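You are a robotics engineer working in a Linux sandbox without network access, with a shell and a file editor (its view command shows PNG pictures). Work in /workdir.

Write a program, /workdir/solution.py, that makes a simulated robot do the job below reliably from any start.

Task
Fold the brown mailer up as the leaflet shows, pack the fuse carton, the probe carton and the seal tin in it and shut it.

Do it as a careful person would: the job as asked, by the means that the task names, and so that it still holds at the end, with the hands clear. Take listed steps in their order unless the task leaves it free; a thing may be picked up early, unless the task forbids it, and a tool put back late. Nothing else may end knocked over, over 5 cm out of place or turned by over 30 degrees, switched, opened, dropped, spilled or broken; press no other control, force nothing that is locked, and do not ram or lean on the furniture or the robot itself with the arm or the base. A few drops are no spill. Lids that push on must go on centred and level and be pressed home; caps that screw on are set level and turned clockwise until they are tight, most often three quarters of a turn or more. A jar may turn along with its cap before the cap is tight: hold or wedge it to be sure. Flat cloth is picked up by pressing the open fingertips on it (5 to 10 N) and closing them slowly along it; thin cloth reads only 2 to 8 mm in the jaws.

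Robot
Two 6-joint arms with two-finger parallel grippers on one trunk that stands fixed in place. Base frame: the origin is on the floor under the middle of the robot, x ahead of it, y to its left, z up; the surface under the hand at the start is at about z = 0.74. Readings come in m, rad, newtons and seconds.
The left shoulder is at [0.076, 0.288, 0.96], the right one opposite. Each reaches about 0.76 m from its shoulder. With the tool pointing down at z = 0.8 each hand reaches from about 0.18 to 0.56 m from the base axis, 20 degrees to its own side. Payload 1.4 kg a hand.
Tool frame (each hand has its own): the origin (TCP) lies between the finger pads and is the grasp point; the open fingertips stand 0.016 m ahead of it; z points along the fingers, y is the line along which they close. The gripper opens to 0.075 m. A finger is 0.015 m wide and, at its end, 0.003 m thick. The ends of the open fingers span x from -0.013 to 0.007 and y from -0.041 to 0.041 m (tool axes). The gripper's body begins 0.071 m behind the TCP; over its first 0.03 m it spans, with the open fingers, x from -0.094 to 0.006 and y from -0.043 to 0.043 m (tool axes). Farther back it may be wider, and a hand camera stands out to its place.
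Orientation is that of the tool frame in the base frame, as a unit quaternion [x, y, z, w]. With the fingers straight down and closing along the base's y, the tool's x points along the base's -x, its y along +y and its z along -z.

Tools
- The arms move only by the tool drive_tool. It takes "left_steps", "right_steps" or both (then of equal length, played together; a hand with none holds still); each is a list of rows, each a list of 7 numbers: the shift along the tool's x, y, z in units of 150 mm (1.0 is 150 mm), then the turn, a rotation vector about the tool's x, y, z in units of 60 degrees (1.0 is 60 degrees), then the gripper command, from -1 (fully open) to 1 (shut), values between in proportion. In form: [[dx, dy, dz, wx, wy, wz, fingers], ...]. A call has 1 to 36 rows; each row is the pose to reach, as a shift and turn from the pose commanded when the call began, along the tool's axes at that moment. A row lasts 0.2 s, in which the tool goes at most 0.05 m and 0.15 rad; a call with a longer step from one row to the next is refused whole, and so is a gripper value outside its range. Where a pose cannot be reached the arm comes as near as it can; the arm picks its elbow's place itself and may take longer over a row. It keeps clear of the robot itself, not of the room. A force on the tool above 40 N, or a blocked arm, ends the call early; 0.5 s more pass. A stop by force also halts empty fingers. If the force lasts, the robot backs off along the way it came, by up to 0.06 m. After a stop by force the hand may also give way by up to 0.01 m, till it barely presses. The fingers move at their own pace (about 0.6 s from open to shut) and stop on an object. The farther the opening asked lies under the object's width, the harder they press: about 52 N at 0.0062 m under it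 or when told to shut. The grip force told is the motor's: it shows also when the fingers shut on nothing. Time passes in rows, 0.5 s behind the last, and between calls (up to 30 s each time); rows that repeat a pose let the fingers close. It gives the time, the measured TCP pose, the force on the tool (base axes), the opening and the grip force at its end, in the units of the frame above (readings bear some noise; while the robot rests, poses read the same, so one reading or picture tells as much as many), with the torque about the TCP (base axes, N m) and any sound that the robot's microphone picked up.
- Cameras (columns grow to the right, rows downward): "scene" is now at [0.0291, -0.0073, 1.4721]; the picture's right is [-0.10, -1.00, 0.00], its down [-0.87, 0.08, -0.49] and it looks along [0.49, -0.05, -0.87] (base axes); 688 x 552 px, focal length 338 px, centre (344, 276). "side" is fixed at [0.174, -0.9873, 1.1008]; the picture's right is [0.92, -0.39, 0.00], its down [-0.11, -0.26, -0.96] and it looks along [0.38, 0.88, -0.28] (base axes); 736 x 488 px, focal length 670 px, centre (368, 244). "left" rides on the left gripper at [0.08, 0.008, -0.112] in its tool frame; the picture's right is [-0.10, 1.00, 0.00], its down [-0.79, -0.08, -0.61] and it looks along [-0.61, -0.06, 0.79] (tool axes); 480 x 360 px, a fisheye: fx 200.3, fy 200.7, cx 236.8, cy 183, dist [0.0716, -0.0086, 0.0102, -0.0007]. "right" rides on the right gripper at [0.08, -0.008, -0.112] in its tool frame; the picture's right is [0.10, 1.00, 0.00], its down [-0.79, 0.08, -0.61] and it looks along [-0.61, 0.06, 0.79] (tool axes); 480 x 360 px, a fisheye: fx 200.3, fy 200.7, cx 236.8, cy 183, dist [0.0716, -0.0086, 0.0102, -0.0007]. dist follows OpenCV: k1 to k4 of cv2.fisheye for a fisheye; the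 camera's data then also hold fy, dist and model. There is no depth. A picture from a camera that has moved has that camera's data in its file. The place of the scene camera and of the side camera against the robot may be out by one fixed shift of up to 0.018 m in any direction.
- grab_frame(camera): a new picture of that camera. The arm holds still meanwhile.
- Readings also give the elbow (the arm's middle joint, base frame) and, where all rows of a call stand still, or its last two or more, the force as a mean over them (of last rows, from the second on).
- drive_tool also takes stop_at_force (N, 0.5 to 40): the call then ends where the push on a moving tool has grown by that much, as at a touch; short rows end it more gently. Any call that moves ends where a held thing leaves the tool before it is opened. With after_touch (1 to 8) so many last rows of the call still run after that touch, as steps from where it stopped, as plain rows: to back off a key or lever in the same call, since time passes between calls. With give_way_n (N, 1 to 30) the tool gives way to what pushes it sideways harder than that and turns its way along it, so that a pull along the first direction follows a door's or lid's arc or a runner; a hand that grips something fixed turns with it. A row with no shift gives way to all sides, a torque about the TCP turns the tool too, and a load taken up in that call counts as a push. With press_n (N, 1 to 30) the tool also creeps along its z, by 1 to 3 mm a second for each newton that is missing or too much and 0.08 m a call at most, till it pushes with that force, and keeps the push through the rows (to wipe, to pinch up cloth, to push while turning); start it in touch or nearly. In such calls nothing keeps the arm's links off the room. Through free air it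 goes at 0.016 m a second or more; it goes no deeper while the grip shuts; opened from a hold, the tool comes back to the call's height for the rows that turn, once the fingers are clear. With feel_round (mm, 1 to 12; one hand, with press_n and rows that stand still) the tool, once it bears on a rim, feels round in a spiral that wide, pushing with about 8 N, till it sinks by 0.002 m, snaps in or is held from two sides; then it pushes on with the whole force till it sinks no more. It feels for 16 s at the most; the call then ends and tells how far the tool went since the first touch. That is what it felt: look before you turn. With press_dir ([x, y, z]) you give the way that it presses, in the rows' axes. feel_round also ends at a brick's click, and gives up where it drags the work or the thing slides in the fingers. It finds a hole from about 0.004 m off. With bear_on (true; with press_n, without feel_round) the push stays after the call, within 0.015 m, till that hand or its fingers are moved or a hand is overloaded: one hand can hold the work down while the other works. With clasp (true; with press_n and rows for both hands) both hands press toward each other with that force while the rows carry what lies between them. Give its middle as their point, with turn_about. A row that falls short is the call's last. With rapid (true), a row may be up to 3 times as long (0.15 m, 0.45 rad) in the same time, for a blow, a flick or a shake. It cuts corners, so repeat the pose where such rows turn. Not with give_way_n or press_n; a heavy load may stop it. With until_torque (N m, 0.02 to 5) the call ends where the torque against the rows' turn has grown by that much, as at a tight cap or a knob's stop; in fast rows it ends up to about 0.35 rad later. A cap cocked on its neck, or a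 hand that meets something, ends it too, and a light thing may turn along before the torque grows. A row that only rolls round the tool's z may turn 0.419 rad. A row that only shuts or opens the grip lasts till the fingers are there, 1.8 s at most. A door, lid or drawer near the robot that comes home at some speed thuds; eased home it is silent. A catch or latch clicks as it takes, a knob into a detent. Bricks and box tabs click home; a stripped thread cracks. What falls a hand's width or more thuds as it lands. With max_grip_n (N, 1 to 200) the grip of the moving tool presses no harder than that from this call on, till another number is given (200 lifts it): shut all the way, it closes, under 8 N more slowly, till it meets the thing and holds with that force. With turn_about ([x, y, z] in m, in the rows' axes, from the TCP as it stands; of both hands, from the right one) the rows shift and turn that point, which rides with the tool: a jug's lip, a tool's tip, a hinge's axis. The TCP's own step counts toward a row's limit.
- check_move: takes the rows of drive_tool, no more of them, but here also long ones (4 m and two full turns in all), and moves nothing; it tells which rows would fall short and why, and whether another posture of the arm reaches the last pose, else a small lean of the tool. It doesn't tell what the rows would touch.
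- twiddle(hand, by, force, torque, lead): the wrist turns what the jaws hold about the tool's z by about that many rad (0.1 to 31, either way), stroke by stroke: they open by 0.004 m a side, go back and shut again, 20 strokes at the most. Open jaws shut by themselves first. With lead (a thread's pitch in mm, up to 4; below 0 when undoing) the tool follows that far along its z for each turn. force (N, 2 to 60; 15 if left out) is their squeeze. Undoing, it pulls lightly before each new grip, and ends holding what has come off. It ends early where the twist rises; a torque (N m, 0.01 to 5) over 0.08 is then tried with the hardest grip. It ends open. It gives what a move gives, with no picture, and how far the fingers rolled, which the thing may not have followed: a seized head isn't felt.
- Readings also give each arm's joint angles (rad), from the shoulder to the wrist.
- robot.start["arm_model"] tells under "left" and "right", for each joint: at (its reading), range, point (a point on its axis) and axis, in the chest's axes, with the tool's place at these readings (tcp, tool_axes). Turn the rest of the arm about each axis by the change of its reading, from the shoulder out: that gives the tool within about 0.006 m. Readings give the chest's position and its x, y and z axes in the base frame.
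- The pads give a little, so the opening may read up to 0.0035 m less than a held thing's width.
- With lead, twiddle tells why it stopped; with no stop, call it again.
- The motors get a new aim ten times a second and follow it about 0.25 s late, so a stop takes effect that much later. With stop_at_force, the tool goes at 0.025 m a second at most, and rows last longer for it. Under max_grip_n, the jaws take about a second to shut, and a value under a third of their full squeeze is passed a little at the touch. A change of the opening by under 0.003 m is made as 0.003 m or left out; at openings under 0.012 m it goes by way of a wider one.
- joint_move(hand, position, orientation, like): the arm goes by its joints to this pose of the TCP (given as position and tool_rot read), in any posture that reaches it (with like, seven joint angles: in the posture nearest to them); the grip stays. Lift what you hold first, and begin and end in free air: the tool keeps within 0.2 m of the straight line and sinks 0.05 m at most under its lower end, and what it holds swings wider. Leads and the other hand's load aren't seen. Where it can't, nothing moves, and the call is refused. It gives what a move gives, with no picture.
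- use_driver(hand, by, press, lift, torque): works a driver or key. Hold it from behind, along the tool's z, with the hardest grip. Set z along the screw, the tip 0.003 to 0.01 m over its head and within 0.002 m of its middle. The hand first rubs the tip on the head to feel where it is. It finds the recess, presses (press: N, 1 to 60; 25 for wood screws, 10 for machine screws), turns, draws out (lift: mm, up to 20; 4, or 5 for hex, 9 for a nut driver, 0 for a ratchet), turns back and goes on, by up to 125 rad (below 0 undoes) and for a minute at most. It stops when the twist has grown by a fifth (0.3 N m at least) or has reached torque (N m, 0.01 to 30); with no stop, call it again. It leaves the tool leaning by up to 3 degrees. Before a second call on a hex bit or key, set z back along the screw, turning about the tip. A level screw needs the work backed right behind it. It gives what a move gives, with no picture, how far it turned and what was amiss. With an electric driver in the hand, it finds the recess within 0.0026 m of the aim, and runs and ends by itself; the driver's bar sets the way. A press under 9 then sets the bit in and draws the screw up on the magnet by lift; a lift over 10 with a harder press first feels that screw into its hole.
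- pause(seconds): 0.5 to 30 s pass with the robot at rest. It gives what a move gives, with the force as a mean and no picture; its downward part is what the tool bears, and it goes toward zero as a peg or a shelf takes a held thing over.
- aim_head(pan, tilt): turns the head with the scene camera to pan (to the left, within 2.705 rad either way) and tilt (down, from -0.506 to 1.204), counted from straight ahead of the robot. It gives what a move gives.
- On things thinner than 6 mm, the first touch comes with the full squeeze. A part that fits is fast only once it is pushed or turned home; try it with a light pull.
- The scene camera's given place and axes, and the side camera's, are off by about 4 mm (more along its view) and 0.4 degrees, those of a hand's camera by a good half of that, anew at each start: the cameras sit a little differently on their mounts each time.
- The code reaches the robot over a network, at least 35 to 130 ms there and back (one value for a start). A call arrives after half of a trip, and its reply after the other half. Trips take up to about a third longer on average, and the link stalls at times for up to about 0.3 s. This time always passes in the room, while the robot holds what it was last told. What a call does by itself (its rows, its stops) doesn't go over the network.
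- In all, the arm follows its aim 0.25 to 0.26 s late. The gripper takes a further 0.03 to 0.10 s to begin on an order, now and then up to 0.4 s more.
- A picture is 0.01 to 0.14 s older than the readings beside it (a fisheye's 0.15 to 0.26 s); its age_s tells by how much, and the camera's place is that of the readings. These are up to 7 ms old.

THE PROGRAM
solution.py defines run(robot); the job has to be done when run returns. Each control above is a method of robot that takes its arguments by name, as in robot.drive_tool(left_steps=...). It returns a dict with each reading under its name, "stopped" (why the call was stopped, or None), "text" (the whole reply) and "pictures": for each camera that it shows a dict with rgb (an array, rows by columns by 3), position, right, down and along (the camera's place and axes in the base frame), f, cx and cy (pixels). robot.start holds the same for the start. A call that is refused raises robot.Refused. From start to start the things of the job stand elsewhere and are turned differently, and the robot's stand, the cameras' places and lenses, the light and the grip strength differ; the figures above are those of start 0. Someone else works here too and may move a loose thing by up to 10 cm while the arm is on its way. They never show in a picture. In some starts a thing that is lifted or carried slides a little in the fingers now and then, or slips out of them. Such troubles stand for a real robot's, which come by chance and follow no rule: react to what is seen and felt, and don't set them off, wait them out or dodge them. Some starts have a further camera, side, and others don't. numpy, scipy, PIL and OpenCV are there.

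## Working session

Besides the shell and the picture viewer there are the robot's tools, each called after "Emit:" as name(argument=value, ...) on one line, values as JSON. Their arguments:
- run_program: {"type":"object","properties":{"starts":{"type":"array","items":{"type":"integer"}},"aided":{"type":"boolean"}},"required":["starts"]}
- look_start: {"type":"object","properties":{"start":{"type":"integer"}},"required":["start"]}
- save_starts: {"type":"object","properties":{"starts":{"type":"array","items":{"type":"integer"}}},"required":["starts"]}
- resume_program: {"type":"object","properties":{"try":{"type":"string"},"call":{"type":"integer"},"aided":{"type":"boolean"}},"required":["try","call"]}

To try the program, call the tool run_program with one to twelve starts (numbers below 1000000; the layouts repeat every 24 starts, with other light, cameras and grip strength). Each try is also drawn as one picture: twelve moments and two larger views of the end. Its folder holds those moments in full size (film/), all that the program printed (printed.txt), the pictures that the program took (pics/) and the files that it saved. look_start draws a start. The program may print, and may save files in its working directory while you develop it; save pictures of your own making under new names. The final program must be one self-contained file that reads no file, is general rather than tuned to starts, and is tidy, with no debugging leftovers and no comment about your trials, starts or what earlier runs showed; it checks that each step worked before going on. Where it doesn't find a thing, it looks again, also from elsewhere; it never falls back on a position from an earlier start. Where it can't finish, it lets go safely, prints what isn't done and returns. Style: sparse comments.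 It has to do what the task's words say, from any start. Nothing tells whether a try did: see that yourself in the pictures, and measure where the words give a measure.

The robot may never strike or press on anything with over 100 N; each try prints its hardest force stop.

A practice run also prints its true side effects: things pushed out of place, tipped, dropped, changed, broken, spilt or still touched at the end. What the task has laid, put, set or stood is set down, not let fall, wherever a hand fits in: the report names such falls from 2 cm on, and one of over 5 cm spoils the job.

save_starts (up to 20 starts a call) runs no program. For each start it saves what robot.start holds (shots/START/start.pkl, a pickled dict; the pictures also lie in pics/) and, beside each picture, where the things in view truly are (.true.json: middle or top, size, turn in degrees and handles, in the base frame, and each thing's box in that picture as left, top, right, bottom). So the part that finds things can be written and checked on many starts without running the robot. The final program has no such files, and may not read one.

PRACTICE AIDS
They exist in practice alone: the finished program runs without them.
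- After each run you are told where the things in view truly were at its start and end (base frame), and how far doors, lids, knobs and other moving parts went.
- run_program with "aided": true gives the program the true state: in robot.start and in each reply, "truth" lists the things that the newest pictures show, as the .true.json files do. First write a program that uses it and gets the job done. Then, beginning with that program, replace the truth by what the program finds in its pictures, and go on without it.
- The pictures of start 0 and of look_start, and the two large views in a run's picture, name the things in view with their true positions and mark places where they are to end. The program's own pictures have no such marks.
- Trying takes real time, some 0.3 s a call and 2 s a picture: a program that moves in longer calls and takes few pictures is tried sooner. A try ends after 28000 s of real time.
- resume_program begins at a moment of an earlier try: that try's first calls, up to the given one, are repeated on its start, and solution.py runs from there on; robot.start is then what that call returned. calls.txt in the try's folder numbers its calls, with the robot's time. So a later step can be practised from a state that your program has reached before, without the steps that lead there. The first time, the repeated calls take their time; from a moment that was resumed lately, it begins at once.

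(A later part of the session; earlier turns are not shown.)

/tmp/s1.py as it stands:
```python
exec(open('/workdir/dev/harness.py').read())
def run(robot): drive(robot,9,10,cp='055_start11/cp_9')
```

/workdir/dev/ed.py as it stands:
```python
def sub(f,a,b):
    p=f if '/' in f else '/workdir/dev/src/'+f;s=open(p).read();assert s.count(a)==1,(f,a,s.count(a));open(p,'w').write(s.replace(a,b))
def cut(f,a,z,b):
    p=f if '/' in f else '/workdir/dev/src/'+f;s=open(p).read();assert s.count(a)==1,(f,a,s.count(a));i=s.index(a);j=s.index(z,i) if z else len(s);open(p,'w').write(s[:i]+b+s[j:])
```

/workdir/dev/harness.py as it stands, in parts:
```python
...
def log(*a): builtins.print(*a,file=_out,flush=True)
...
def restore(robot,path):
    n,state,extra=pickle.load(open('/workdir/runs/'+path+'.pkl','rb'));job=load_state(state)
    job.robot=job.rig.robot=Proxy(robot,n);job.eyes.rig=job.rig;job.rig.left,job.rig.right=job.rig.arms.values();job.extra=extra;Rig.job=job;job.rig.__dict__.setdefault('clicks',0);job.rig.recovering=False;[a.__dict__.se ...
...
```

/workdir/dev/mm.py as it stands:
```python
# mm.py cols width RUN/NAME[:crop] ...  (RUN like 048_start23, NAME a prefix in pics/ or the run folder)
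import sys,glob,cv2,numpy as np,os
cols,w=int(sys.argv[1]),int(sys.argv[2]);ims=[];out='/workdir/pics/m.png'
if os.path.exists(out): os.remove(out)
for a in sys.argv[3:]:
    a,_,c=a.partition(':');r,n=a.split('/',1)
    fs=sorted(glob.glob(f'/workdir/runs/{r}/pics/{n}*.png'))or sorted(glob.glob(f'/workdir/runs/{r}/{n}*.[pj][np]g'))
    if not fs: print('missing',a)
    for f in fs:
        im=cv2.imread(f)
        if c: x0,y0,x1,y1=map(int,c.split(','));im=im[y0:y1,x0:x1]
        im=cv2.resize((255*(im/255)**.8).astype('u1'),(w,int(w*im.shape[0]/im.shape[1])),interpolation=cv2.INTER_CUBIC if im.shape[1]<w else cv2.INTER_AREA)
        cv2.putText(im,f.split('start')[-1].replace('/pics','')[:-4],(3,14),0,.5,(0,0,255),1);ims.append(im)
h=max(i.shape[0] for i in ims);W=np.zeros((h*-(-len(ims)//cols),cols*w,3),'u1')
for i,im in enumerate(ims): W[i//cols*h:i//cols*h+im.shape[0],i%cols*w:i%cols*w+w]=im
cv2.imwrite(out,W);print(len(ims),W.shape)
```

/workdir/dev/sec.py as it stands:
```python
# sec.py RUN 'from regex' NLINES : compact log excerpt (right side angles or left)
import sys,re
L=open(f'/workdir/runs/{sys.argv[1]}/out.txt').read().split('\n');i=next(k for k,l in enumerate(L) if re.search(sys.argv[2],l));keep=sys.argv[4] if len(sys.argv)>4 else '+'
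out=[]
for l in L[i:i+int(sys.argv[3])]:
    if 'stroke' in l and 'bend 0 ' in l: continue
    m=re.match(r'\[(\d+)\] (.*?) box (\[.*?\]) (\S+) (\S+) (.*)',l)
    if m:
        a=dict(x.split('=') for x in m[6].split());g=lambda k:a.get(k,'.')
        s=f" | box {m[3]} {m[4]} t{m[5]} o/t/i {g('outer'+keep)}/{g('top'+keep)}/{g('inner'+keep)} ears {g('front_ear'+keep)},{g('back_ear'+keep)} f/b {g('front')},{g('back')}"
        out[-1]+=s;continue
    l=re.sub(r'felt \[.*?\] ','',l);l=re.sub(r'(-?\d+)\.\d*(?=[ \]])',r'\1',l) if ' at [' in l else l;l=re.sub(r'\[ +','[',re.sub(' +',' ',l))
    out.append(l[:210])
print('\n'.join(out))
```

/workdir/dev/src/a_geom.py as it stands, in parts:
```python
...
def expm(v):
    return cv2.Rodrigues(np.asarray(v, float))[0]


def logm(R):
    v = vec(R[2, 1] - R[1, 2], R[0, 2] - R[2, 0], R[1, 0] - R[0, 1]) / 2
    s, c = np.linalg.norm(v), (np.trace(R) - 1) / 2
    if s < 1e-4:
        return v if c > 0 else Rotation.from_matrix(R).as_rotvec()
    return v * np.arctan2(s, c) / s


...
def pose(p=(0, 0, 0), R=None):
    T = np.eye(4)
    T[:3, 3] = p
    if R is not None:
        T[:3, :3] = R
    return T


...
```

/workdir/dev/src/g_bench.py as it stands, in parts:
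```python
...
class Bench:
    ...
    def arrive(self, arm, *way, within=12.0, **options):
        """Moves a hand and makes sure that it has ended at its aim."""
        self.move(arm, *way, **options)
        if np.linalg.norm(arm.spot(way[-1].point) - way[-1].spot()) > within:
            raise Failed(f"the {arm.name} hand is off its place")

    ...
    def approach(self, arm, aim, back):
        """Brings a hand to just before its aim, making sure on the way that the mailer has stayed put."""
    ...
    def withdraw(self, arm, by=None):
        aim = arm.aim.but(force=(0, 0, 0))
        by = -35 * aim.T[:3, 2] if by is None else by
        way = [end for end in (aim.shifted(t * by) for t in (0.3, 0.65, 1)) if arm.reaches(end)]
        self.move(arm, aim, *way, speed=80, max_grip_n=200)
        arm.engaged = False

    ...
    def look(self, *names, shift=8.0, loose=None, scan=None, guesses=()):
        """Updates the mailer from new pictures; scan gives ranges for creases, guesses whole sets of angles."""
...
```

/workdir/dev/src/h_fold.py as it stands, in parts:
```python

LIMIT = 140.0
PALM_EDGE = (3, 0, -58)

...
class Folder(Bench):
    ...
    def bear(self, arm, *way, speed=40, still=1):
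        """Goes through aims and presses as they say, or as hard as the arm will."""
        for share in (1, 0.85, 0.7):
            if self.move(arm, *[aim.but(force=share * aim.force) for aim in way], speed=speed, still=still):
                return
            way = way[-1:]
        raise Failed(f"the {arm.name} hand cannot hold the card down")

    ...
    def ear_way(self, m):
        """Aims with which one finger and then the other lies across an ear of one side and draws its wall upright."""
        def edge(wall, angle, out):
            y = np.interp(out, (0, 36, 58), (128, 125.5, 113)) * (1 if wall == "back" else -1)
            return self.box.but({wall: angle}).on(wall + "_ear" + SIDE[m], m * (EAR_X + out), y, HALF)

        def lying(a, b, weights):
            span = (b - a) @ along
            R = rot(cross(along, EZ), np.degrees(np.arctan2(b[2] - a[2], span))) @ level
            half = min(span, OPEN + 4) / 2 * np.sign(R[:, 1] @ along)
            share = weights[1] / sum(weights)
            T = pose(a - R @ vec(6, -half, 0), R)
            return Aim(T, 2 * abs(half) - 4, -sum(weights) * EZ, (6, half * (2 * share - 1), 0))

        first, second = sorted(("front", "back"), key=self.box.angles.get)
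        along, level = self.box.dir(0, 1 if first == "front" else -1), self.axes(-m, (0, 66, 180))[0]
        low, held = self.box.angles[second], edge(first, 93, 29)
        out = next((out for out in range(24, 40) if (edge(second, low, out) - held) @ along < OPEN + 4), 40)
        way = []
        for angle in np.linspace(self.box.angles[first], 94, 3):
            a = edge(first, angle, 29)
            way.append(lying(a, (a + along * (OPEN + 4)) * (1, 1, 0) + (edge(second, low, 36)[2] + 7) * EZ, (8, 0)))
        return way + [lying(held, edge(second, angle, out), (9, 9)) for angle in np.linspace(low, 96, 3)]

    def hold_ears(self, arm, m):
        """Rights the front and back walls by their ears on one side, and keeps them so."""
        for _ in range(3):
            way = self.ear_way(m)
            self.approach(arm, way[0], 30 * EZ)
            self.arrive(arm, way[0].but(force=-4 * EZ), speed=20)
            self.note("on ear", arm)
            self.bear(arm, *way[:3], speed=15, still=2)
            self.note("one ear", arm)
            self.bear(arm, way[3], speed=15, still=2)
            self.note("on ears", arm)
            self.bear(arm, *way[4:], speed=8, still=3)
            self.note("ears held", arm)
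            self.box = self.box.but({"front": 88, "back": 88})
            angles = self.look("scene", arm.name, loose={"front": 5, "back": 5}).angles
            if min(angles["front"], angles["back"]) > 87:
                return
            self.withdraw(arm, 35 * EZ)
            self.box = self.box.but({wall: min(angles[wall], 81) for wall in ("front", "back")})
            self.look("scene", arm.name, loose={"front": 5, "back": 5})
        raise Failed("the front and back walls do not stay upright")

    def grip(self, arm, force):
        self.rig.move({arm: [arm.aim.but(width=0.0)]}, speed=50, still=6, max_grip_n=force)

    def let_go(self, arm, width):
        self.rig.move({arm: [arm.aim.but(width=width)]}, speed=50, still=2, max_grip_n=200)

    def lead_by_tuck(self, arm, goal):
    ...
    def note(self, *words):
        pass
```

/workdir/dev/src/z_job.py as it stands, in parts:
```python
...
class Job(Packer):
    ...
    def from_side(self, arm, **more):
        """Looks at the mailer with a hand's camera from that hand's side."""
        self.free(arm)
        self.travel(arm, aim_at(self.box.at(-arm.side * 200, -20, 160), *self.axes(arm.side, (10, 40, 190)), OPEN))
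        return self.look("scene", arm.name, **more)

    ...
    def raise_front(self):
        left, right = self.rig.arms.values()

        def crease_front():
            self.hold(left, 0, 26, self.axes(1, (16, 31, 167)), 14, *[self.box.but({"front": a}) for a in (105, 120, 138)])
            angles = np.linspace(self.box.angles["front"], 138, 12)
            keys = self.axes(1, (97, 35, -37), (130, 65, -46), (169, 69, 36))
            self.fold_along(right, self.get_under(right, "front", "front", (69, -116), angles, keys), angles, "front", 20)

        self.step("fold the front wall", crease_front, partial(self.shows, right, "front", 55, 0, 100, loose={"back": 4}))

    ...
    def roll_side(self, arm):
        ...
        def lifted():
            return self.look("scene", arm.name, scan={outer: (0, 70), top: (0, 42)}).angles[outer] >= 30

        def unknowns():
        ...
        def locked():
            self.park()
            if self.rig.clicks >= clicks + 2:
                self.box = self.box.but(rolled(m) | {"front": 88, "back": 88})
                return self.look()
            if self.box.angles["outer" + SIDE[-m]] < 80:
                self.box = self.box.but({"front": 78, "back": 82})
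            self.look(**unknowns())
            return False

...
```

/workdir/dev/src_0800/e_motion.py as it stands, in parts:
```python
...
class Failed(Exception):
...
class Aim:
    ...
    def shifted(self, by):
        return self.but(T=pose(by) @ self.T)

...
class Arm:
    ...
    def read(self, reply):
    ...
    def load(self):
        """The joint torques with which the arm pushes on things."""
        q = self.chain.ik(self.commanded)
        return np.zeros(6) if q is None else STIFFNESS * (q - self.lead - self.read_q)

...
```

```bash
cd /workdir; python3 dev/sec.py 056_start11 '\[477\] top up' 60 | cut -c1-170; python3 dev/mm.py 2 600 056_start11/fit_413_scene:180,130,560,380 056_start11/fit_413_right
```

```text
[477] top up r at [88 -10 81] off [4 -2 -3] push [-2 0 -2] w 0.0 | box [434, 10, 741] -89.0 t0 o/t/i 84/51/11 ears 89,89 f/b .,.
[479] top loaded r at [80 -9 72] off [3 -1 -5] push [-1 -0 -6] w 0.0 | box [434, 10, 741] -89.0 t0 o/t/i 89/75/18 ears 90,90 f/b .,.
[481] top broken r at [79 -8 73] off [2 -0 10] push [-5 5 -18] w 0.0 | box [435, 10, 741] -89.0 t0 o/t/i 89/75/17 ears 90,90 f/b .,.
Trying to roll the right side in: the wall's top crease did not give.
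[487] -- roll the right side in
[488] fit m=0.99 s=0.99 n=219 [441. 5.4 739.9] -89.7 | true [435, 10, 741] -89.0 front=78~4(nan) back=80~0(nan) outer+=50~1(nan) inner+=14~1(nan)
[491] fit m=0.96 s=0.98 n=365 [441.1 5. 739.9] -89.7 | true [435, 10, 741] -89.0 
[493] on ear l at [-102 -50 70] off [1 -2 0] push [-1 -0 -4 ] w 74.5 | box [435, 10, 742] -89.0 t0 o/t/i ././. ears 81,. f/b 83,80
[495] one ear l at [-103 -39 68 ] off [1 -9 4] push [1 1 -10] w 74.5 | box [435, 10, 741] -89.0 t0 o/t/i ././. ears 88,. f/b 92,80
[497] on ears l at [-101 0 71] off [2 -8 4] push [0 1 -20] w 74.1 | box [435, 10, 741] -89.0 t0 o/t/i ././. ears 88,. f/b 92,81
[499] ears held l at [-101 -7 67 ] off [3 -7 3] push [1 1 -22] w 55.9 | box [435, 10, 742] -90.0 t0 o/t/i ././. ears 88,. f/b 92,88
[502] fit m=0.92 s=0.98 n=300 [442.4 2.6 739.9] -89.7 | true [435, 10, 742] -90.0 front=92~0(92) back=87~0(88)
[505] top up r at [83 -9 81] off [-0 -1 -2] push [0 -1 -0] w 0.0 | box [435, 10, 742] -90.0 t0 o/t/i 90/47/9 ears 90,90 f/b .,.
[507] top loaded r at [82 -8 72] off [5 -0 -4] push [-3 1 -9] w 0.0 | box [435, 10, 741] -90.0 t0 o/t/i 88/78/15 ears 90,89 f/b .,.
[509] top broken r at [81 -8 73] off [3 -0 12] push [-6 6 -18] w 0.0 | box [435, 10, 741] -89.0 t0 o/t/i 89/78/15 ears 90,89 f/b .,.
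Trying to roll the right side in: the wall's top crease did not give.
[515] -- roll the right side in
[516] fit m=0.99 s=0.99 n=218 [442. 5.2 739.9] -89.8 | true [435, 10, 741] -89.0 front=78~4(nan) back=81~0(nan) outer+=49~1(nan) inner+=19~2(nan)
[519] fit m=0.97 s=0.99 n=361 [442.1 4.8 739.9] -89.8 | true [435, 10, 741] -89.0 
[521] on ear l at [-102 -48 70 ] off [1 0 -0] push [-1 -0 -4 ] w 74.1 | box [435, 10, 742] -89.0 t0 o/t/i ././. ears 80,. f/b 83,81
[523] one ear l at [-103 -37 67] off [1 -7 3] push [1 1 -10] w 74.1 | box [435, 10, 741] -89.0 t0 o/t/i ././. ears 88,. f/b 92,81
[525] on ears l at [-101 2 71] off [3 -5 4] push [0 0 -21] w 73.7 | box [435, 10, 741] -89.0 t0 o/t/i ././. ears 88,. f/b 92,81
[527] ears held l at [-100 -5 67] off [3 -4 3] push [1 0 -22] w 55.5 | box [436, 10, 742] -90.0 t0 o/t/i ././. ears 88,. f/b 91,92
[530] fit m=0.93 s=0.98 n=284 [443.1 3.2 739.9] -89.9 | true [436, 10, 742] -90.0 front=91~1(91) back=91~0(92)
[533] top up r at [87 -10 78] off [4 -2 -4] push [-2 0 -2] w 0.0 | box [436, 10, 741] -90.0 t0 o/t/i 87/56/10 ears 90,90 f/b .,.
[535] top loaded r at [80 -8 72 ] off [3 -0 -2] push [-2 0 -8] w 0.0 | box [436, 10, 741] -90.0 t0 o/t/i 88/78/15 ears 90,90 f/b .,.
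[537] top broken r at [75 -7 73] off [-2 0 13] push [-5 5 -17] w 0.0 | box [436, 10, 741] -90.0 t0 o/t/i 89/77/16 ears 90,90 f/b .,.
Trying to roll the right side in: the wall's top crease did not give.
[543] -- roll the right side in
[544] fit m=1.00 s=1.00 n=218 [442.5 5.3 739.9] -89.9 | true [436, 10, 741] -90.0 front=78~4(nan) back=81~0(nan) outer+=50~1(nan) inner+=19~2(nan)
== FAILED the right side Failed('could not roll the right side in')
 File "/workdir/dev/src/z_job.py", line 34, in step
 raise Failed(f"could not {what}")


2 (450, 1200, 3)
```

View /workdir/pics/m.png

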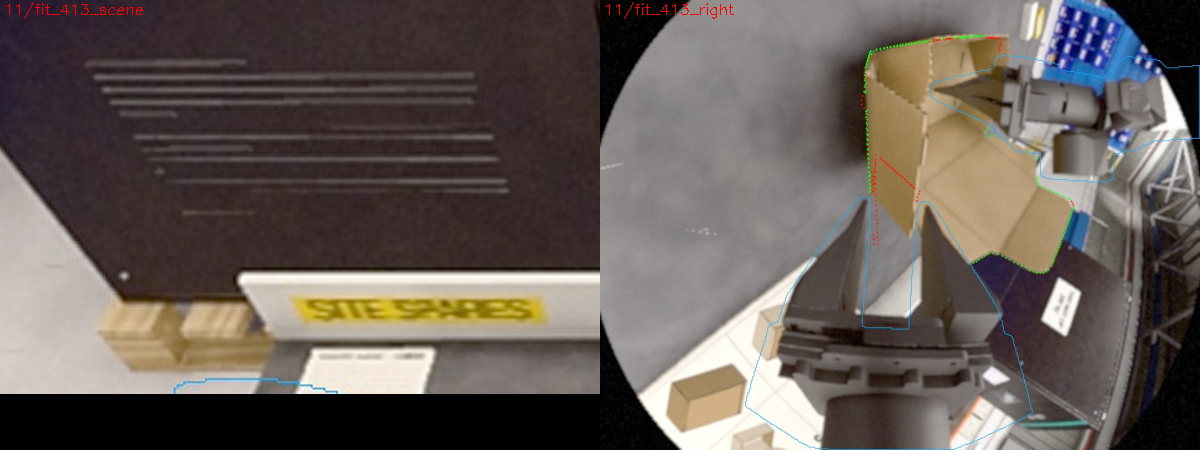

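```bash
cd /workdir; grep "fit" runs/055_start11/out.txt | sed -n '/^\[2[0-9][0-9]\]\|^\[3[0-4][0-9]\]/p' | sed -E 's/\[ *[0-9.]+ +-?[0-9.]+ +[0-9.]+ *\] -?[0-9.]+ \| true \[[^]]*\] -?[0-9.]+//' | tail -n 14 | cut -c1-150; echo; for r in 048 049 052; do for f in runs/${r}_start*/out.txt; do awk -v f=$f '/ears held box/{match($0,/ front=[0-9]+/);a=substr($0,RSTART,RLENGTH);match($0,/ back=[0-9]+/);b=substr($0,RSTART,RLENGTH);p=1} /top broken box/&&p{match($0,/top\+=[0-9]+/);t=substr($0,RSTART,RLENGTH);match($0,/inner\+=[0-9]+/);i=substr($0,RSTART,RLENGTH);print substr(f,6,11),a,b,t,i;p=0}' $f; done; done; sed -n 95,207p dev/src/d_vision.py
```

```text
[240] fit  m=0.96 s=0.97 n=270  tuck=24~1(22) back=33~1(34) lid=0~2(1)
[246] fit  m=0.98 s=0.97 n=275  
[259] fit  m=0.98 s=0.97 n=351  tuck=22~1(22) back=79~1(80) lid=3~1(1)
[262] fit  m=0.96 s=0.96 n=255  
[269] fit  m=1.00 s=1.00 n=181  front=12~1(nan) back=82~1(nan) lid=-0~1(nan)
[272] fit  m=0.60 s=1.00 n=255  
[286] fit  m=0.97 s=1.00 n=346  front=99~4(73) back=80~0(80)
[292] fit  m=0.70 s=1.00 n=243  front=97~1(73)
[304] fit  m=0.85 s=1.00 n=324  front=103~2(73) back=80~0(79) front_ear+=72~4(80)
[314] fit  m=0.85 s=1.00 n=339  front=103~2(73) back=76~0(76) back_ear+=85~2(82)
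[320] fit  m=0.85 s=1.00 n=307  front=99~1(73)
[332] fit  m=0.78 s=1.00 n=320  front=99~3(70) back=77~0(76) front_ear-=72~4(76)
[342] fit  m=0.80 s=1.00 n=341  front=98~3(70) back=76~0(75) back_ear-=83~2(82)
[348] fit  m=0.69 s=1.00 n=309  front=95~1(70)

048_start0/  front=88  back=87 top+=99 inner+=31
048_start0/  front=87  back=89 top+=49 inner+=67
048_start10  front=85  back=87 top+=98 inner+=39
048_start23  front=88  back=86 top+=99 inner+=27
048_start7/  front=86  back=85 top+=95 inner+=45
049_start0/  front=85  back=85 top+=93 inner+=39
049_start17  front=85  back=85 top+=94 inner+=42
049_start23  front=86  back=88 top+=98 inner+=32
052_start11  front=84  back=82 top+=77 inner+=21
052_start11  front=70  back=92 top+=84 inner+=96
052_start16  front=84  back=83 top+=82 inner+=11
052_start2/  front=84  back=83 top+=15 inner+=5
052_start20  front=83  back=82 top+=77 inner+=15
052_start23  front=85  back=83 top+=84 inner+=51
052_start4/  front=84  back=85 top+=24 inner+=10
052_start7/  front=84  back=82 top+=73 inner+=66
052_start8/  front=85  back=86 top+=98 inner+=44
052_start9/  front=83  back=82 top+=80 inner+=10

def relocate(pic, box):
    """The mailer, shifted and turned to where its silhouette covers most of the card in a picture."""
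    seen = np.pad(((2 * pic.card.astype(np.float32) - 1) * (pic.hidden == 0))[::2, ::2], 32)
    best = (-np.inf, box)
    for turn in range(-42, 43, 6):
        T = box.T @ pose(R=rot(EZ, turn))
        score = cv2.matchTemplate(seen, draw_mailer(pic, box.but(T=T).frames())[::2, ::2].astype(np.float32), cv2.TM_CCORR)
        shift = 2 * (vec(*np.unravel_index(score.argmax(), score.shape))[::-1] - 32)
        T[:3, 3] = pic.on_plane(pic.project(T[:3, 3]) + shift, BENCH)
        best = max(best, (score.max(), box.but(T=T)), key=lambda pair: pair[0])
    return best[1]


def outline_points(pic, frames):
    """Points of the mailer's silhouette in a picture: place, panel, pixel and outward direction."""
    P, ahead, beyond, panel = [], [], [], []
    for i, (name, F) in enumerate(frames.items()):
        rim = RIMS[name][0]
        p, t, n = apply(F, rim[:, :3]), rim[:, 3:6] @ F[:3, :3].T, rim[:, 6:] @ F[:3, :3].T
        sight = p - pic.T[:3, 3]
        normal = np.cross(sight, t)
        normal *= np.sign(np.sum(normal * n, axis=1, keepdims=True))
        normal /= np.linalg.norm(normal, axis=1, keepdims=True) + 1e-9
        p = p + HALF * np.sign(normal @ F[:3, 2])[:, None] * F[:3, 2]
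        P.append(p)
        ahead.append(p + t)
        beyond.append(p + normal)
        panel.append(np.full(len(p), i))
    P, panel = np.vstack(P), np.concatenate(panel)
    uv = pic.project(P)
    t = pic.project(np.vstack(ahead)) - uv
    length = np.linalg.norm(t, axis=1) + 1e-9
    n = t[:, ::-1] * (1, -1) / length[:, None]
    n *= np.sign(np.sum(n * (pic.project(np.vstack(beyond)) - uv), axis=1, keepdims=True))
    mask = draw_mailer(pic, frames).astype(np.float32)
    ok = (pic.sample(mask, uv + 2 * n) < 0.3) & (pic.sample(mask, uv + 4.5 * n) < 0.3)
    ok &= pic.in_view(uv) & pic.in_view(uv + 3 * n) & pic.in_view(uv - 3 * n)
    return P[ok], panel[ok], uv[ok], n[ok], np.minimum(length[ok] * 5 / 3, 1.0)


def find_edges(pic, uv, n, reach):
    """How far along n, in pixels, the card really ends; NaN where no edge shows."""
    s = np.arange(-reach - 3, reach + 3.1, 0.5)
    where = uv[:, None] + s[None, :, None] * n[:, None]
    profile = pic.sample(pic.brown, where)
    inside, outside = profile[:, :-12], profile[:, 12:]
    slope = profile[:, 4:-8] - profile[:, 8:-4]
    good = (inside > 22) & (outside < 0.55 * inside) & (slope > 5) & pic.in_view(where)[:, 12:]
    score = np.where(good, np.minimum(slope / np.maximum(inside, 1), 1), 0) * np.exp(-0.5 * (s[6:-6] / reach) ** 2)
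    k = np.clip(score.argmax(1), 2, score.shape[1] - 3)
    rows, near = np.arange(len(k))[:, None], k[:, None] + np.arange(-2, 3)
    w = np.maximum(slope[rows, near] - 0.5 * slope[rows, near].max(1, keepdims=True), 0) + 1e-9
    return np.where(score.max(1) > 0, (s[6:-6][near] * w).sum(1) / w.sum(1), np.nan)


def twisted(T, twist, centre):
    R = expm(twist[3:])
    return pose(centre + twist[:3] - R @ centre, R) @ T


def fit_mailer(pics, guess, shift=5.0, loose=None, lift=0.05, reach=(10, 7, 5, 3, 3, 2), spread=None):
    """Moves the model, its loose creases and the cameras until the silhouettes agree.

    shift is how far the mailer may have slid, loose tells by crease how far it may have turned.
    The result carries how sure each angle is and which share of each panel's rim was met."""
    loose = loose or {}
    names, order = list(loose), list(PANELS)
    m = 6 + len(names)
    sigma = np.r_[shift, shift, lift, lift / 80, lift / 80, shift / 120, np.radians([loose[k] for k in names])]
    prior = np.zeros((m + 6 * len(pics),) * 2)
    prior[:m, :m] = np.diag(sigma ** -2.0)
    prior[m:, m:] = np.linalg.inv(block_diag(*[pic.spread for pic in pics]) if spread is None else spread)
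    moved = np.array([[k in lineage(panel) for k in names] for panel in order], float).reshape(len(order), -1)
    starts = [pic.T.copy() for pic in pics]
    x, box = np.zeros(len(prior)), guess.but()
    for r in reach:
        frames = box.frames()
        H, g = prior.copy(), -prior @ x
        met, seen = np.zeros(len(order)), np.zeros(len(order))
        for i, pic in enumerate(pics):
            P, panel, uv, n, weight = outline_points(pic, frames)
            pic.match = 0.0
            if not len(P):
                continue
            d = find_edges(pic, uv, n, r)
            found = np.isfinite(d)
            d = np.where(found, d, 0)
            grad = np.column_stack([np.sum((pic.project(P + e) - uv) * n, axis=1) for e in np.eye(3)])
            J = np.zeros((len(P), len(x)))
            J[:, :3], J[:, 3:6] = grad, np.cross(P - box.T[:3, 3], grad)
            for j, k in enumerate(names):
                point, axis = crease_line(k)
                F = frames[k]
                J[:, 6 + j] = moved[panel, j] * (np.cross(P - apply(F, point), grad) @ (F[:3, :3] @ axis))
            J[:, m + 6 * i:m + 6 * i + 6] = -np.hstack([grad, np.cross(P - pic.T[:3, 3], grad)])
            w = found * weight / (1 + (d / (0.35 * r)) ** 2) ** 2 / (0.4 + 0.25 * r) ** 2
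            H += J.T @ (J * w[:, None])
            g += J.T @ (w * d)
            pic.match = np.sum(weight * (found & (np.abs(d) < 1.5))) / max(weight.sum(), 1)
            np.add.at(seen, panel, weight)
            np.add.at(met, panel, weight * (found & (np.abs(d) < 1.5)))
        x += np.linalg.solve(H, g)
        box = guess.but({k: guess.angles[k] + np.degrees(x[6 + j]) for j, k in enumerate(names)},
                        twisted(guess.T, x[:6], guess.T[:3, 3]))
        for i, pic in enumerate(pics):
            pic.T = twisted(starts[i], x[m + 6 * i:m + 6 * i + 6], starts[i][:3, 3])
    cov = np.linalg.inv(H)
    box.camera_shift, box.camera_cov = x[m:], cov[m:, m:]
    box.doubt = {k: np.degrees(np.sqrt(cov[6 + j, 6 + j])) for j, k in enumerate(names)}
    box.met, box.seen = dict(zip(order, met)), dict(zip(order, seen))
    box.match = met.sum() / max(seen.sum(), 1)
    return box
```

```bash
cd /workdir; cat > /tmp/e2.py <<'E'
exec(open('/workdir/dev/ed.py').read())
sub('h_fold.py','first, second = sorted(("front", "back"), key=self.box.angles.get)','first, second = sorted(WALLS, key=self.box.angles.get)')
sub('h_fold.py','edge(first, 93, 29)','edge(first, UPRIGHT, 30)')
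sub('h_fold.py','np.linspace(self.box.angles[first], 94, 3):\n            a = edge(first, angle, 29)','np.linspace(self.box.angles[first], UPRIGHT, 3):\n            a = edge(first, angle, 30)')
sub('h_fold.py','* EZ, (8, 0)))','* EZ, (6, 0)))')
sub('h_fold.py','(9, 9)) for angle in np.linspace(low, 96, 3)]','(8, 8)) for angle in np.linspace(low, UPRIGHT, 3)]')
cut('h_fold.py','    def hold_ears(self','    def grip(self','''    def hold_ears(self, arm, m):
        """Keeps the front and back walls, by their ears on one side, at the angle that lets the other side fold over."""
        for _ in range(3):
            self.from_side(arm, scan=dict.fromkeys(WALLS, (62, 83)))
            way = self.ear_way(m)
            self.approach(arm, way[0], 30 * EZ)
            self.arrive(arm, way[0].but(force=-4 * EZ), speed=20)
            self.bear(arm, *way[:3], speed=15, still=2)
            self.note("one ear", arm)
            self.bear(arm, way[3], speed=15, still=2)
            self.note("on ears", arm)
            self.bear(arm, *way[4:], speed=8, still=3)
            self.box = self.box.but(dict.fromkeys(WALLS, UPRIGHT))
            for _ in range(5):
                self.note("ears held", arm)
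                angles = self.look("scene", arm.name, loose=dict.fromkeys(WALLS, 5)).angles
                front, back = (UPRIGHT - angles[wall] for wall in WALLS)
                if max(abs(front), abs(back)) < 2:
                    return
                if max(front, back) > 8:
                    break
                aim = arm.aim.shifted(self.box.dir(0, 0.7 * (front - back)))
                self.bear(arm, aim.but(width=np.clip(aim.width - 1.1 * (front + back), 30, OPEN)), speed=8, still=3)
            self.withdraw(arm, 35 * EZ)
            self.box = self.box.but({wall: min(angles[wall], 81) for wall in WALLS})
        raise Failed("the front and back walls do not stay upright")

''')
sub('h_fold.py','LIMIT = 140.0\n','LIMIT, UPRIGHT = 140.0, 88.2\nWALLS = ("front", "back")\n')
sub('z_job.py','''            return self.look("scene", arm.name, scan={outer: (0, 70), top: (0, 42)}).angles[outer] >= 30
''','''            guesses = [{outer: a, top: 26 if a > 25 else 8} for a in range(0, 61, 4)]
            return self.look("scene", arm.name, guesses=guesses, loose={outer: 4, top: 2}).angles[outer] >= 30
''')
sub('z_job.py','"front", 55, 0, 100, loose','"front", 55, 0, 81, loose')
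sub('z_job.py','self.box = self.box.but({"front": 78, "back": 82})','self.box = self.box.but({"front": 82, "back": 80})')
E
python3 /tmp/e2.py; cd dev; SOL=/tmp/s1.py python3 mock.py 11 | cut -c1-200
```

```text
   stroke left room -0 bend 1 [(12, 37, 175)] -> [(10, 37, 174)]
   stroke right room 0 bend 0 [(168, 37, 5)] -> [(168, 37, 5)]
 cpu 17.787216901779175
```

Emit:
resume_program(try="055_start11", call=342, aided=true)

```text
start 11: the program ran to its end; ended at 1180 s after 412 calls; force stops 0; side effects: none; picture: runs/057_start11/film.png
truly, at the start (base frame, m): brown mailer middle [0.398, -0.08, 0.741], turned -75.0 degrees; fuse carton middle [0.554, 0.248, 0.748], turned 60.0 degrees; brown mailer inside top [0.402, -0.079, 0.743], turned -75.0 degrees; probe carton middle [0.395, 0.305, 0.75], turned -78.0 degrees; seal tin middle [0.338, -0.312, 0.748], turned -7.0 degrees; brown mailer front wall middle [0.306, -0.105, 0.741], turned to 0.0 degrees (shut 90.0, open 0.0); brown mailer right front ear middle [0.34, -0.223, 0.741], turned to -0.0 degrees (shut 90.0, open 0.0); brown mailer left inner wall middle [0.343, 0.12, 0.741], turned to 0.0 degrees (shut 90.0, open 0.0); brown mailer left wall top middle [0.353, 0.084, 0.741], turned to 0.0 degrees (shut 90.0, open 0.0); brown mailer right outer wall middle [0.433, -0.207, 0.741], turned to 0.0 degrees (shut 90.0, open 0.0); brown mailer left front ear middle [0.275, 0.013, 0.741], turned to -0.0 degrees (shut 90.0, open 0.0); brown mailer left outer wall middle [0.363, 0.048, 0.741], turned to 0.0 degrees (shut 90.0, open 0.0); brown mailer right wall top middle [0.443, -0.243, 0.741], turned to 0.0 degrees (shut 90.0, open 0.0); brown mailer back wall middle [0.49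, -0.054, 0.741], turned to -0.0 degrees (shut 90.0, open 0.0); brown mailer right inner wall middle [0.453, -0.279, 0.741], turned to 0.0 degrees (shut 90.0, open 0.0); brown mailer left back ear middle [0.456, 0.064, 0.741], turned to 0.0 degrees (shut 90.0, open 0.0)
truly, at the end (base frame, m): brown mailer middle [0.438, -0.013, 0.741], turned -70.0 degrees; fuse carton middle [0.324, 0.488, 0.748], turned 35.0 degrees; brown mailer inside top [0.442, -0.012, 0.743], turned -70.0 degrees; probe carton middle [0.323, 0.389, 0.75], turned -162.0 degrees; seal tin middle [0.334, -0.401, 0.748], turned -29.0 degrees
truly, parts that move: brown mailer front wall turns from 90 (shut) to 0 (open) degrees: 0 at the start, 0 to 92.2 on the way, 81.9 at the end; brown mailer right front ear turns from 90 (shut) to 0 (open) degrees: -0 at the start, -0 to 111.5 on the way, 80 at the end; brown mailer left inner wall turns from 90 (shut) to 0 (open) degrees: 0 at the start, 0 to 0 on the way, 0 at the end; brown mailer left wall top turns from 90 (shut) to 0 (open) degrees: 0 at the start, 0 to 0.1 on the way, 0.1 at the end; brown mailer right outer wall turns from 90 (shut) to 0 (open) degrees: 0 at the start, 0 to 91.2 on the way, 50.4 at the end; brown mailer left front ear turns from 90 (shut) to 0 (open) degrees: -0 at the start, -0 to 78.4 on the way, 69.1 at the end; brown mailer left outer wall turns from 90 (shut) to 0 (open) degrees: 0 at the start, 0 to 1 on the way, -0 at the end; brown mailer right wall top turns from 90 (shut) to 0 (open) degrees: 0 at the start, -0.7 to 90.8 on the way, 48.7 at the end
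```

```bash
cd /workdir; python3 dev/sec.py 057_start11 'lift the right side' 62 | cut -c1-160
```

```text
[424] -- lift the right side
[426] fit m=0.92 s=1.00 n=378 [440.2 3.8 739.9] -89.6 | true [434, 10, 741] -89.0 front=98~1(70) outer+=41~0(41) top+=27~1(24)
[431] fit m=0.98 s=1.00 n=389 [441.1 5.9 739.9] -89.9 | true [434, 10, 741] -89.0 front=71~0(nan) back=76~0(nan)
[434] fit m=0.98 s=1.00 n=353 [441.1 5.2 739.9] -89.8 | true [434, 10, 741] -89.0 
[437] one ear l at [-106 -30 66] off [-1 4 -0] push [0 -0 -6] w 73.0 | box [434, 10, 741] -89.0 t0 o/t/i 41/24/7 ears .,. f/b 92,75
[439] on ears l at [-104 7 72] off [0 3 3] push [-0 -0 -16] w 72.6 | box [434, 10, 741] -89.0 t0 o/t/i 41/24/7 ears .,. f/b 92,75
[441] ears held l at [-102 1 70] off [2 4 4] push [-0 -0 -18] w 59.3 | box [434, 10, 741] -89.0 t0 o/t/i ./24/7 ears .,. f/b 86,86
[444] fit m=0.95 s=1.00 n=265 [441. 5.2 739.9] -89.8 | true [434, 10, 741] -89.0 front=87~1(86) back=86~0(86)
[445] ears held l at [-102 0 70 ] off [2 4 3] push [0 -0 -18] w 55.9 | box [434, 10, 742] -89.0 t0 o/t/i ./24/7 ears .,. f/b 85,88
[448] fit m=0.95 s=0.99 n=257 [441.2 5. 739.9] -89.8 | true [434, 10, 742] -89.0 front=85~1(85) back=88~0(88)
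[449] ears held l at [-103 -0 68] off [1 1 2] push [0 -0 -18] w 52.1 | box [434, 10, 742] -89.0 t0 o/t/i ./24/7 ears .,. f/b 85,91
[452] fit m=0.97 s=0.99 n=250 [441.3 5. 739.9] -89.8 | true [434, 10, 742] -89.0 front=85~1(85) back=91~0(91)
[453] ears held l at [-103 -1 68] off [2 -3 2 ] push [0 0 -18] w 52.4 | box [434, 10, 741] -89.0 t0 o/t/i ./24/7 ears .,. f/b 84,92
[456] fit m=0.95 s=0.99 n=252 [441.3 5.4 739.9] -89.8 | true [434, 10, 741] -89.0 front=86~1(84) back=92~0(92)
[457] ears held l at [-102 -2 69] off [2 -9 2] push [1 0 -19] w 54.7 | box [434, 10, 741] -89.0 t0 o/t/i ./24/7 ears .,. f/b 82,92
[460] fit m=0.94 s=0.99 n=255 [441.3 5.4 739.9] -89.8 | true [434, 10, 741] -89.0 front=84~1(82) back=93~0(92)
[465] fit m=0.98 s=1.00 n=399 [447.9 6.1 739.9] -90.8 | true [442, 10, 741] -90.0 front=82~0(nan) back=80~0(nan)
[468] fit m=0.98 s=1.00 n=317 [448.5 5.2 739.9] -90.8 | true [442, 10, 741] -90.0 
[471] one ear l at [-98 29 66] off [1 -3 -0] push [0 0 -7] w 73.0 | box [442, 10, 742] -90.0 t0 o/t/i ./24/7 ears .,. f/b 82,90
[473] on ears l at [-98 -11 68] off [1 -5 0] push [0 0 -17] w 73.0 | box [442, 10, 741] -90.0 t0 o/t/i ./24/7 ears .,. f/b 81,92
[475] ears held l at [-99 -11 67] off [0 -9 0] push [1 1 -18] w 66.1 | box [442, 10, 742] -90.0 t0 o/t/i ./24/7 ears .,. f/b 84,87
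[478] fit m=0.92 s=1.00 n=259 [448.5 5.5 739.9] -90.4 | true [442, 10, 742] -90.0 front=87~1(84) back=87~0(87)
[481] top up r at [86 -11 85] off [-1 -3 -3] push [-0 -0 -0] w 0.0 | box [442, 10, 742] -90.0 t0 o/t/i 90/32/8 ears 90,90 f/b .,.
[483] top loaded r at [82 -11 73] off [3 -3 -9] push [-2 -0 -4] w 0.0 | box [442, 10, 741] -90.0 t0 o/t/i 90/74/13 ears 90,90 f/b .,.
[485] top broken r at [71 -17 51] off [-4 -9 -11] push [1 -1 -3] w 0.0 | box [442, 10, 741] -90.0 t0 o/t/i 90/91/43 ears 90,90 f/b 84,.
[490] fit m=0.99 s=1.00 n=308 [448. 5.3 739.9] -90.4 | true [442, 10, 742] -90.0 front=84~0(84) back=87~0(87) outer+=49~1(nan) inner+=18~2(21)
[493] half r at [47 -9 62] off [2 -1 -1] push [-0 0 -3] w 69.2 | box [442, 10, 741] -90.0 t0 o/t/i 86/73/34 ears 112,89 f/b 86,.
[495] more r at [71 -10 25] off [0 -2 -4] push [0 -0 0] w 30.4 | box [444, 12, 741] -89.0 t0 o/t/i 88/73/86 ears 89,89 f/b 88,.
[497] rolled r at [84 -9 28] off [-6 -1 -1] push [1 -0 2] w 14.1 | box [444, 12, 743] -89.0 t1 o/t/i 90/70/104 ears 90,90 f/b 87,.
[500] astride r at [86 -22 74] off [-4 -0 2] push [0 1 -0] w 27.0 | box [445, 12, 741] -88.0 t0 o/t/i 89/76/87 ears 89,89 f/b .,85
[502] shut r at [93 -21 71] off [-2 0 -0] push [0 1 -4] w 8.4 | box [446, 14, 742] -88.0 t0 o/t/i 90/69/111 ears 90,90 f/b .,85
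[504] pressed r at [93 -24 69] off [-2 -2 -2] push [0 0 -25] w 8.4 | box [446, 14, 742] -88.0 t0 o/t/i 90/69/111 ears 90,90 f/b .,85
[506] eased r at [93 -22 71] off [-2 -0 -0] push [0 0 -6] w 8.4 | box [445, 13, 742] -88.0 t0 o/t/i 90/69/111 ears 90,90 f/b .,85
[508] shut r at [91 -21 72] off [-3 0 0] push [0 0 -12] w 8.4 | box [445, 15, 742] -88.0 t0 o/t/i 90/69/111 ears 90,90 f/b 86,.
[510] pressed r at [92 -24 69] off [-2 -2 -2] push [0 0 -25] w 8.4 | box [445, 15, 742] -88.0 t0 o/t/i 90/69/111 ears 90,90 f/b 86,.
[512] eased r at [92 -22 71] off [-3 -0 -0] push [0 0 -6] w 8.4 | box [445, 14, 742] -88.0 t0 o/t/i 90/69/111 ears 90,90 f/b 86,.
[514] shut r at [92 -23 71] off [-3 -1 -0] push [0 0 -20] w 8.4 | box [445, 14, 742] -88.0 t0 o/t/i 90/69/112 ears 90,90 f/b 86,.
[516] pressed r at [93 -24 68] off [-2 -2 -3] push [0 -0 -25] w 8.4
```

```bash
cd /workdir; cat > /tmp/e3.py <<'E'
exec(open('/workdir/dev/ed.py').read())
cut('h_fold.py','    def hold_ears(self','    def grip(self','''    def bear_evenly(self, arm, way):
        """Presses through aims with both fingers, and rolls the hand on the way so that they share the load."""
        roll = np.eye(4)
        for aim in way:
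            self.bear(arm, aim.but(T=aim.T @ roll), speed=10, still=2)
            roll = roll @ pose(R=expm(logm(arm.aim.T[:3, :3].T @ arm.T[:3, :3]) * EZ))
            self.note(f"roll {np.degrees(logm(roll[:3, :3])[2]):.1f}", arm)

    def hold_ears(self, arm, m):
        """Keeps the front and back walls, by their ears on one side, at the angle that lets the other side fold over."""
        for _ in range(3):
            self.from_side(arm, scan=dict.fromkeys(WALLS, (62, 83)))
            way = self.ear_way(m)
            self.approach(arm, way[0], 30 * EZ)
            self.arrive(arm, way[0].but(force=-4 * EZ), speed=20)
            self.bear(arm, *way[:3], speed=15, still=2)
            self.note("one ear", arm)
            self.bear_evenly(arm, way[3:4] + way[3:] + way[-1:])
            self.box = self.box.but(dict.fromkeys(WALLS, UPRIGHT))
            for _ in range(5):
                angles = self.look("scene", arm.name, loose=dict.fromkeys(WALLS, 5)).angles
                front, back = (UPRIGHT - angles[wall] for wall in WALLS)
                if max(abs(front), abs(back)) < 2:
                    return
                if max(front, back) > 8:
                    break
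                aim = arm.aim.shifted(self.box.dir(0, front - back))
                self.bear_evenly(arm, 2 * [aim.but(width=np.clip(aim.width - 1.1 * (front + back), 30, OPEN))])
            self.withdraw(arm, 35 * EZ)
            self.box = self.box.but({wall: min(angles[wall], 81) for wall in WALLS})
        raise Failed("the front and back walls do not stay upright")

''')
sub('h_fold.py','(8, 8)) for angle in np.linspace(low, UPRIGHT, 3)]','(9, 9)) for angle in np.linspace(low, UPRIGHT, 4)]')
sub('h_fold.py','UPRIGHT = 140.0, 88.2','UPRIGHT = 140.0, 88.5')
E
python3 /tmp/e3.py; python3 dev/sec.py 057_start11 '\[516\] pressed' 30 | cut -c1-150 | grep -v "ears held\|on ears\|one ear"; cat > solution.py <<'E'
exec(open('/workdir/dev/harness.py').read())
def run(robot):
    job=restore(robot,'055_start11/cp_9');left,right=job.rig.arms.values()
    try:
        for k in range(3):
            job.hold_ears(left,-1);log('== HELD')
            job.withdraw(left,35*EZ);job.box=job.box.but({'front':82,'back':80})
    except Failed as e: log('FAILED',e)
E
cd dev; python3 mock.py 11 | cut -c1-200
```

```text
[516] pressed r at [93 -24 68] off [-2 -2 -3] push [0 -0 -25] w 8.4 | box [445, 14, 742] -88.0 t0 o/t/i 90/69/111 ears 90,90 f/b 86,.
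[518] eased r at [92 -22 71] off [-3 -0 -0] push [0 0 -6] w 8.4 | box [445, 14, 742] -88.0 t0 o/t/i 90/69/111 ears 90,90 f/b 86,.
[521] -- roll the right side in
[526] fit m=1.00 s=1.00 n=204 [450.1 9. 739.9] -89.5 | true [444, 14, 741] -89.0 front=82~4(nan) back=81~0(nan) outer+=49~1(nan) inner+=45~5(nan)
[529] fit m=0.93 s=1.00 n=405 [449.9 9.2 739.9] -89.5 | true [444, 14, 741] -89.0 front=82~0(82) back=80~0(81)
[532] fit m=0.89 s=1.00 n=326 [450.4 8.5 739.9] -89.6 | true [444, 14, 741] -89.0 
[542] fit m=0.90 s=1.00 n=302 [452. 7.6 739.9] -89.3 | true [445, 13, 742] -89.0 front=81~0(80) back=81~0(82)
[546] fit m=0.91 s=1.00 n=300 [452.4 7. 739.9] -89.3 | true [445, 13, 742] -89.0 front=87~0(87) back=80~0(80)
[550] fit m=0.93 s=1.00 n=403 [451.9 8.3 739.9] -89.4 | true [445, 13, 741] -89.0 front=82~0(82) back=80~0(80)
[553] fit m=0.89 s=1.00 n=329 [452. 7.4 739.9] -89.6 | true [445, 13, 741] -89.0 
[563] fit m=0.88 s=1.00 n=289 [452.5 6.7 739.9] -89.3 | true [445, 13, 742] -89.0 front=83~1(83) back=83~0(84)
[567] fit m=0.90 s=1.00 n=304 [452.6 6.5 739.9] -89.3 | true [445, 13, 742] -89.0 front=87~0(87) back=80~0(80)
== HELD
== HELD
== HELD
 cpu 2.4249894618988037
```

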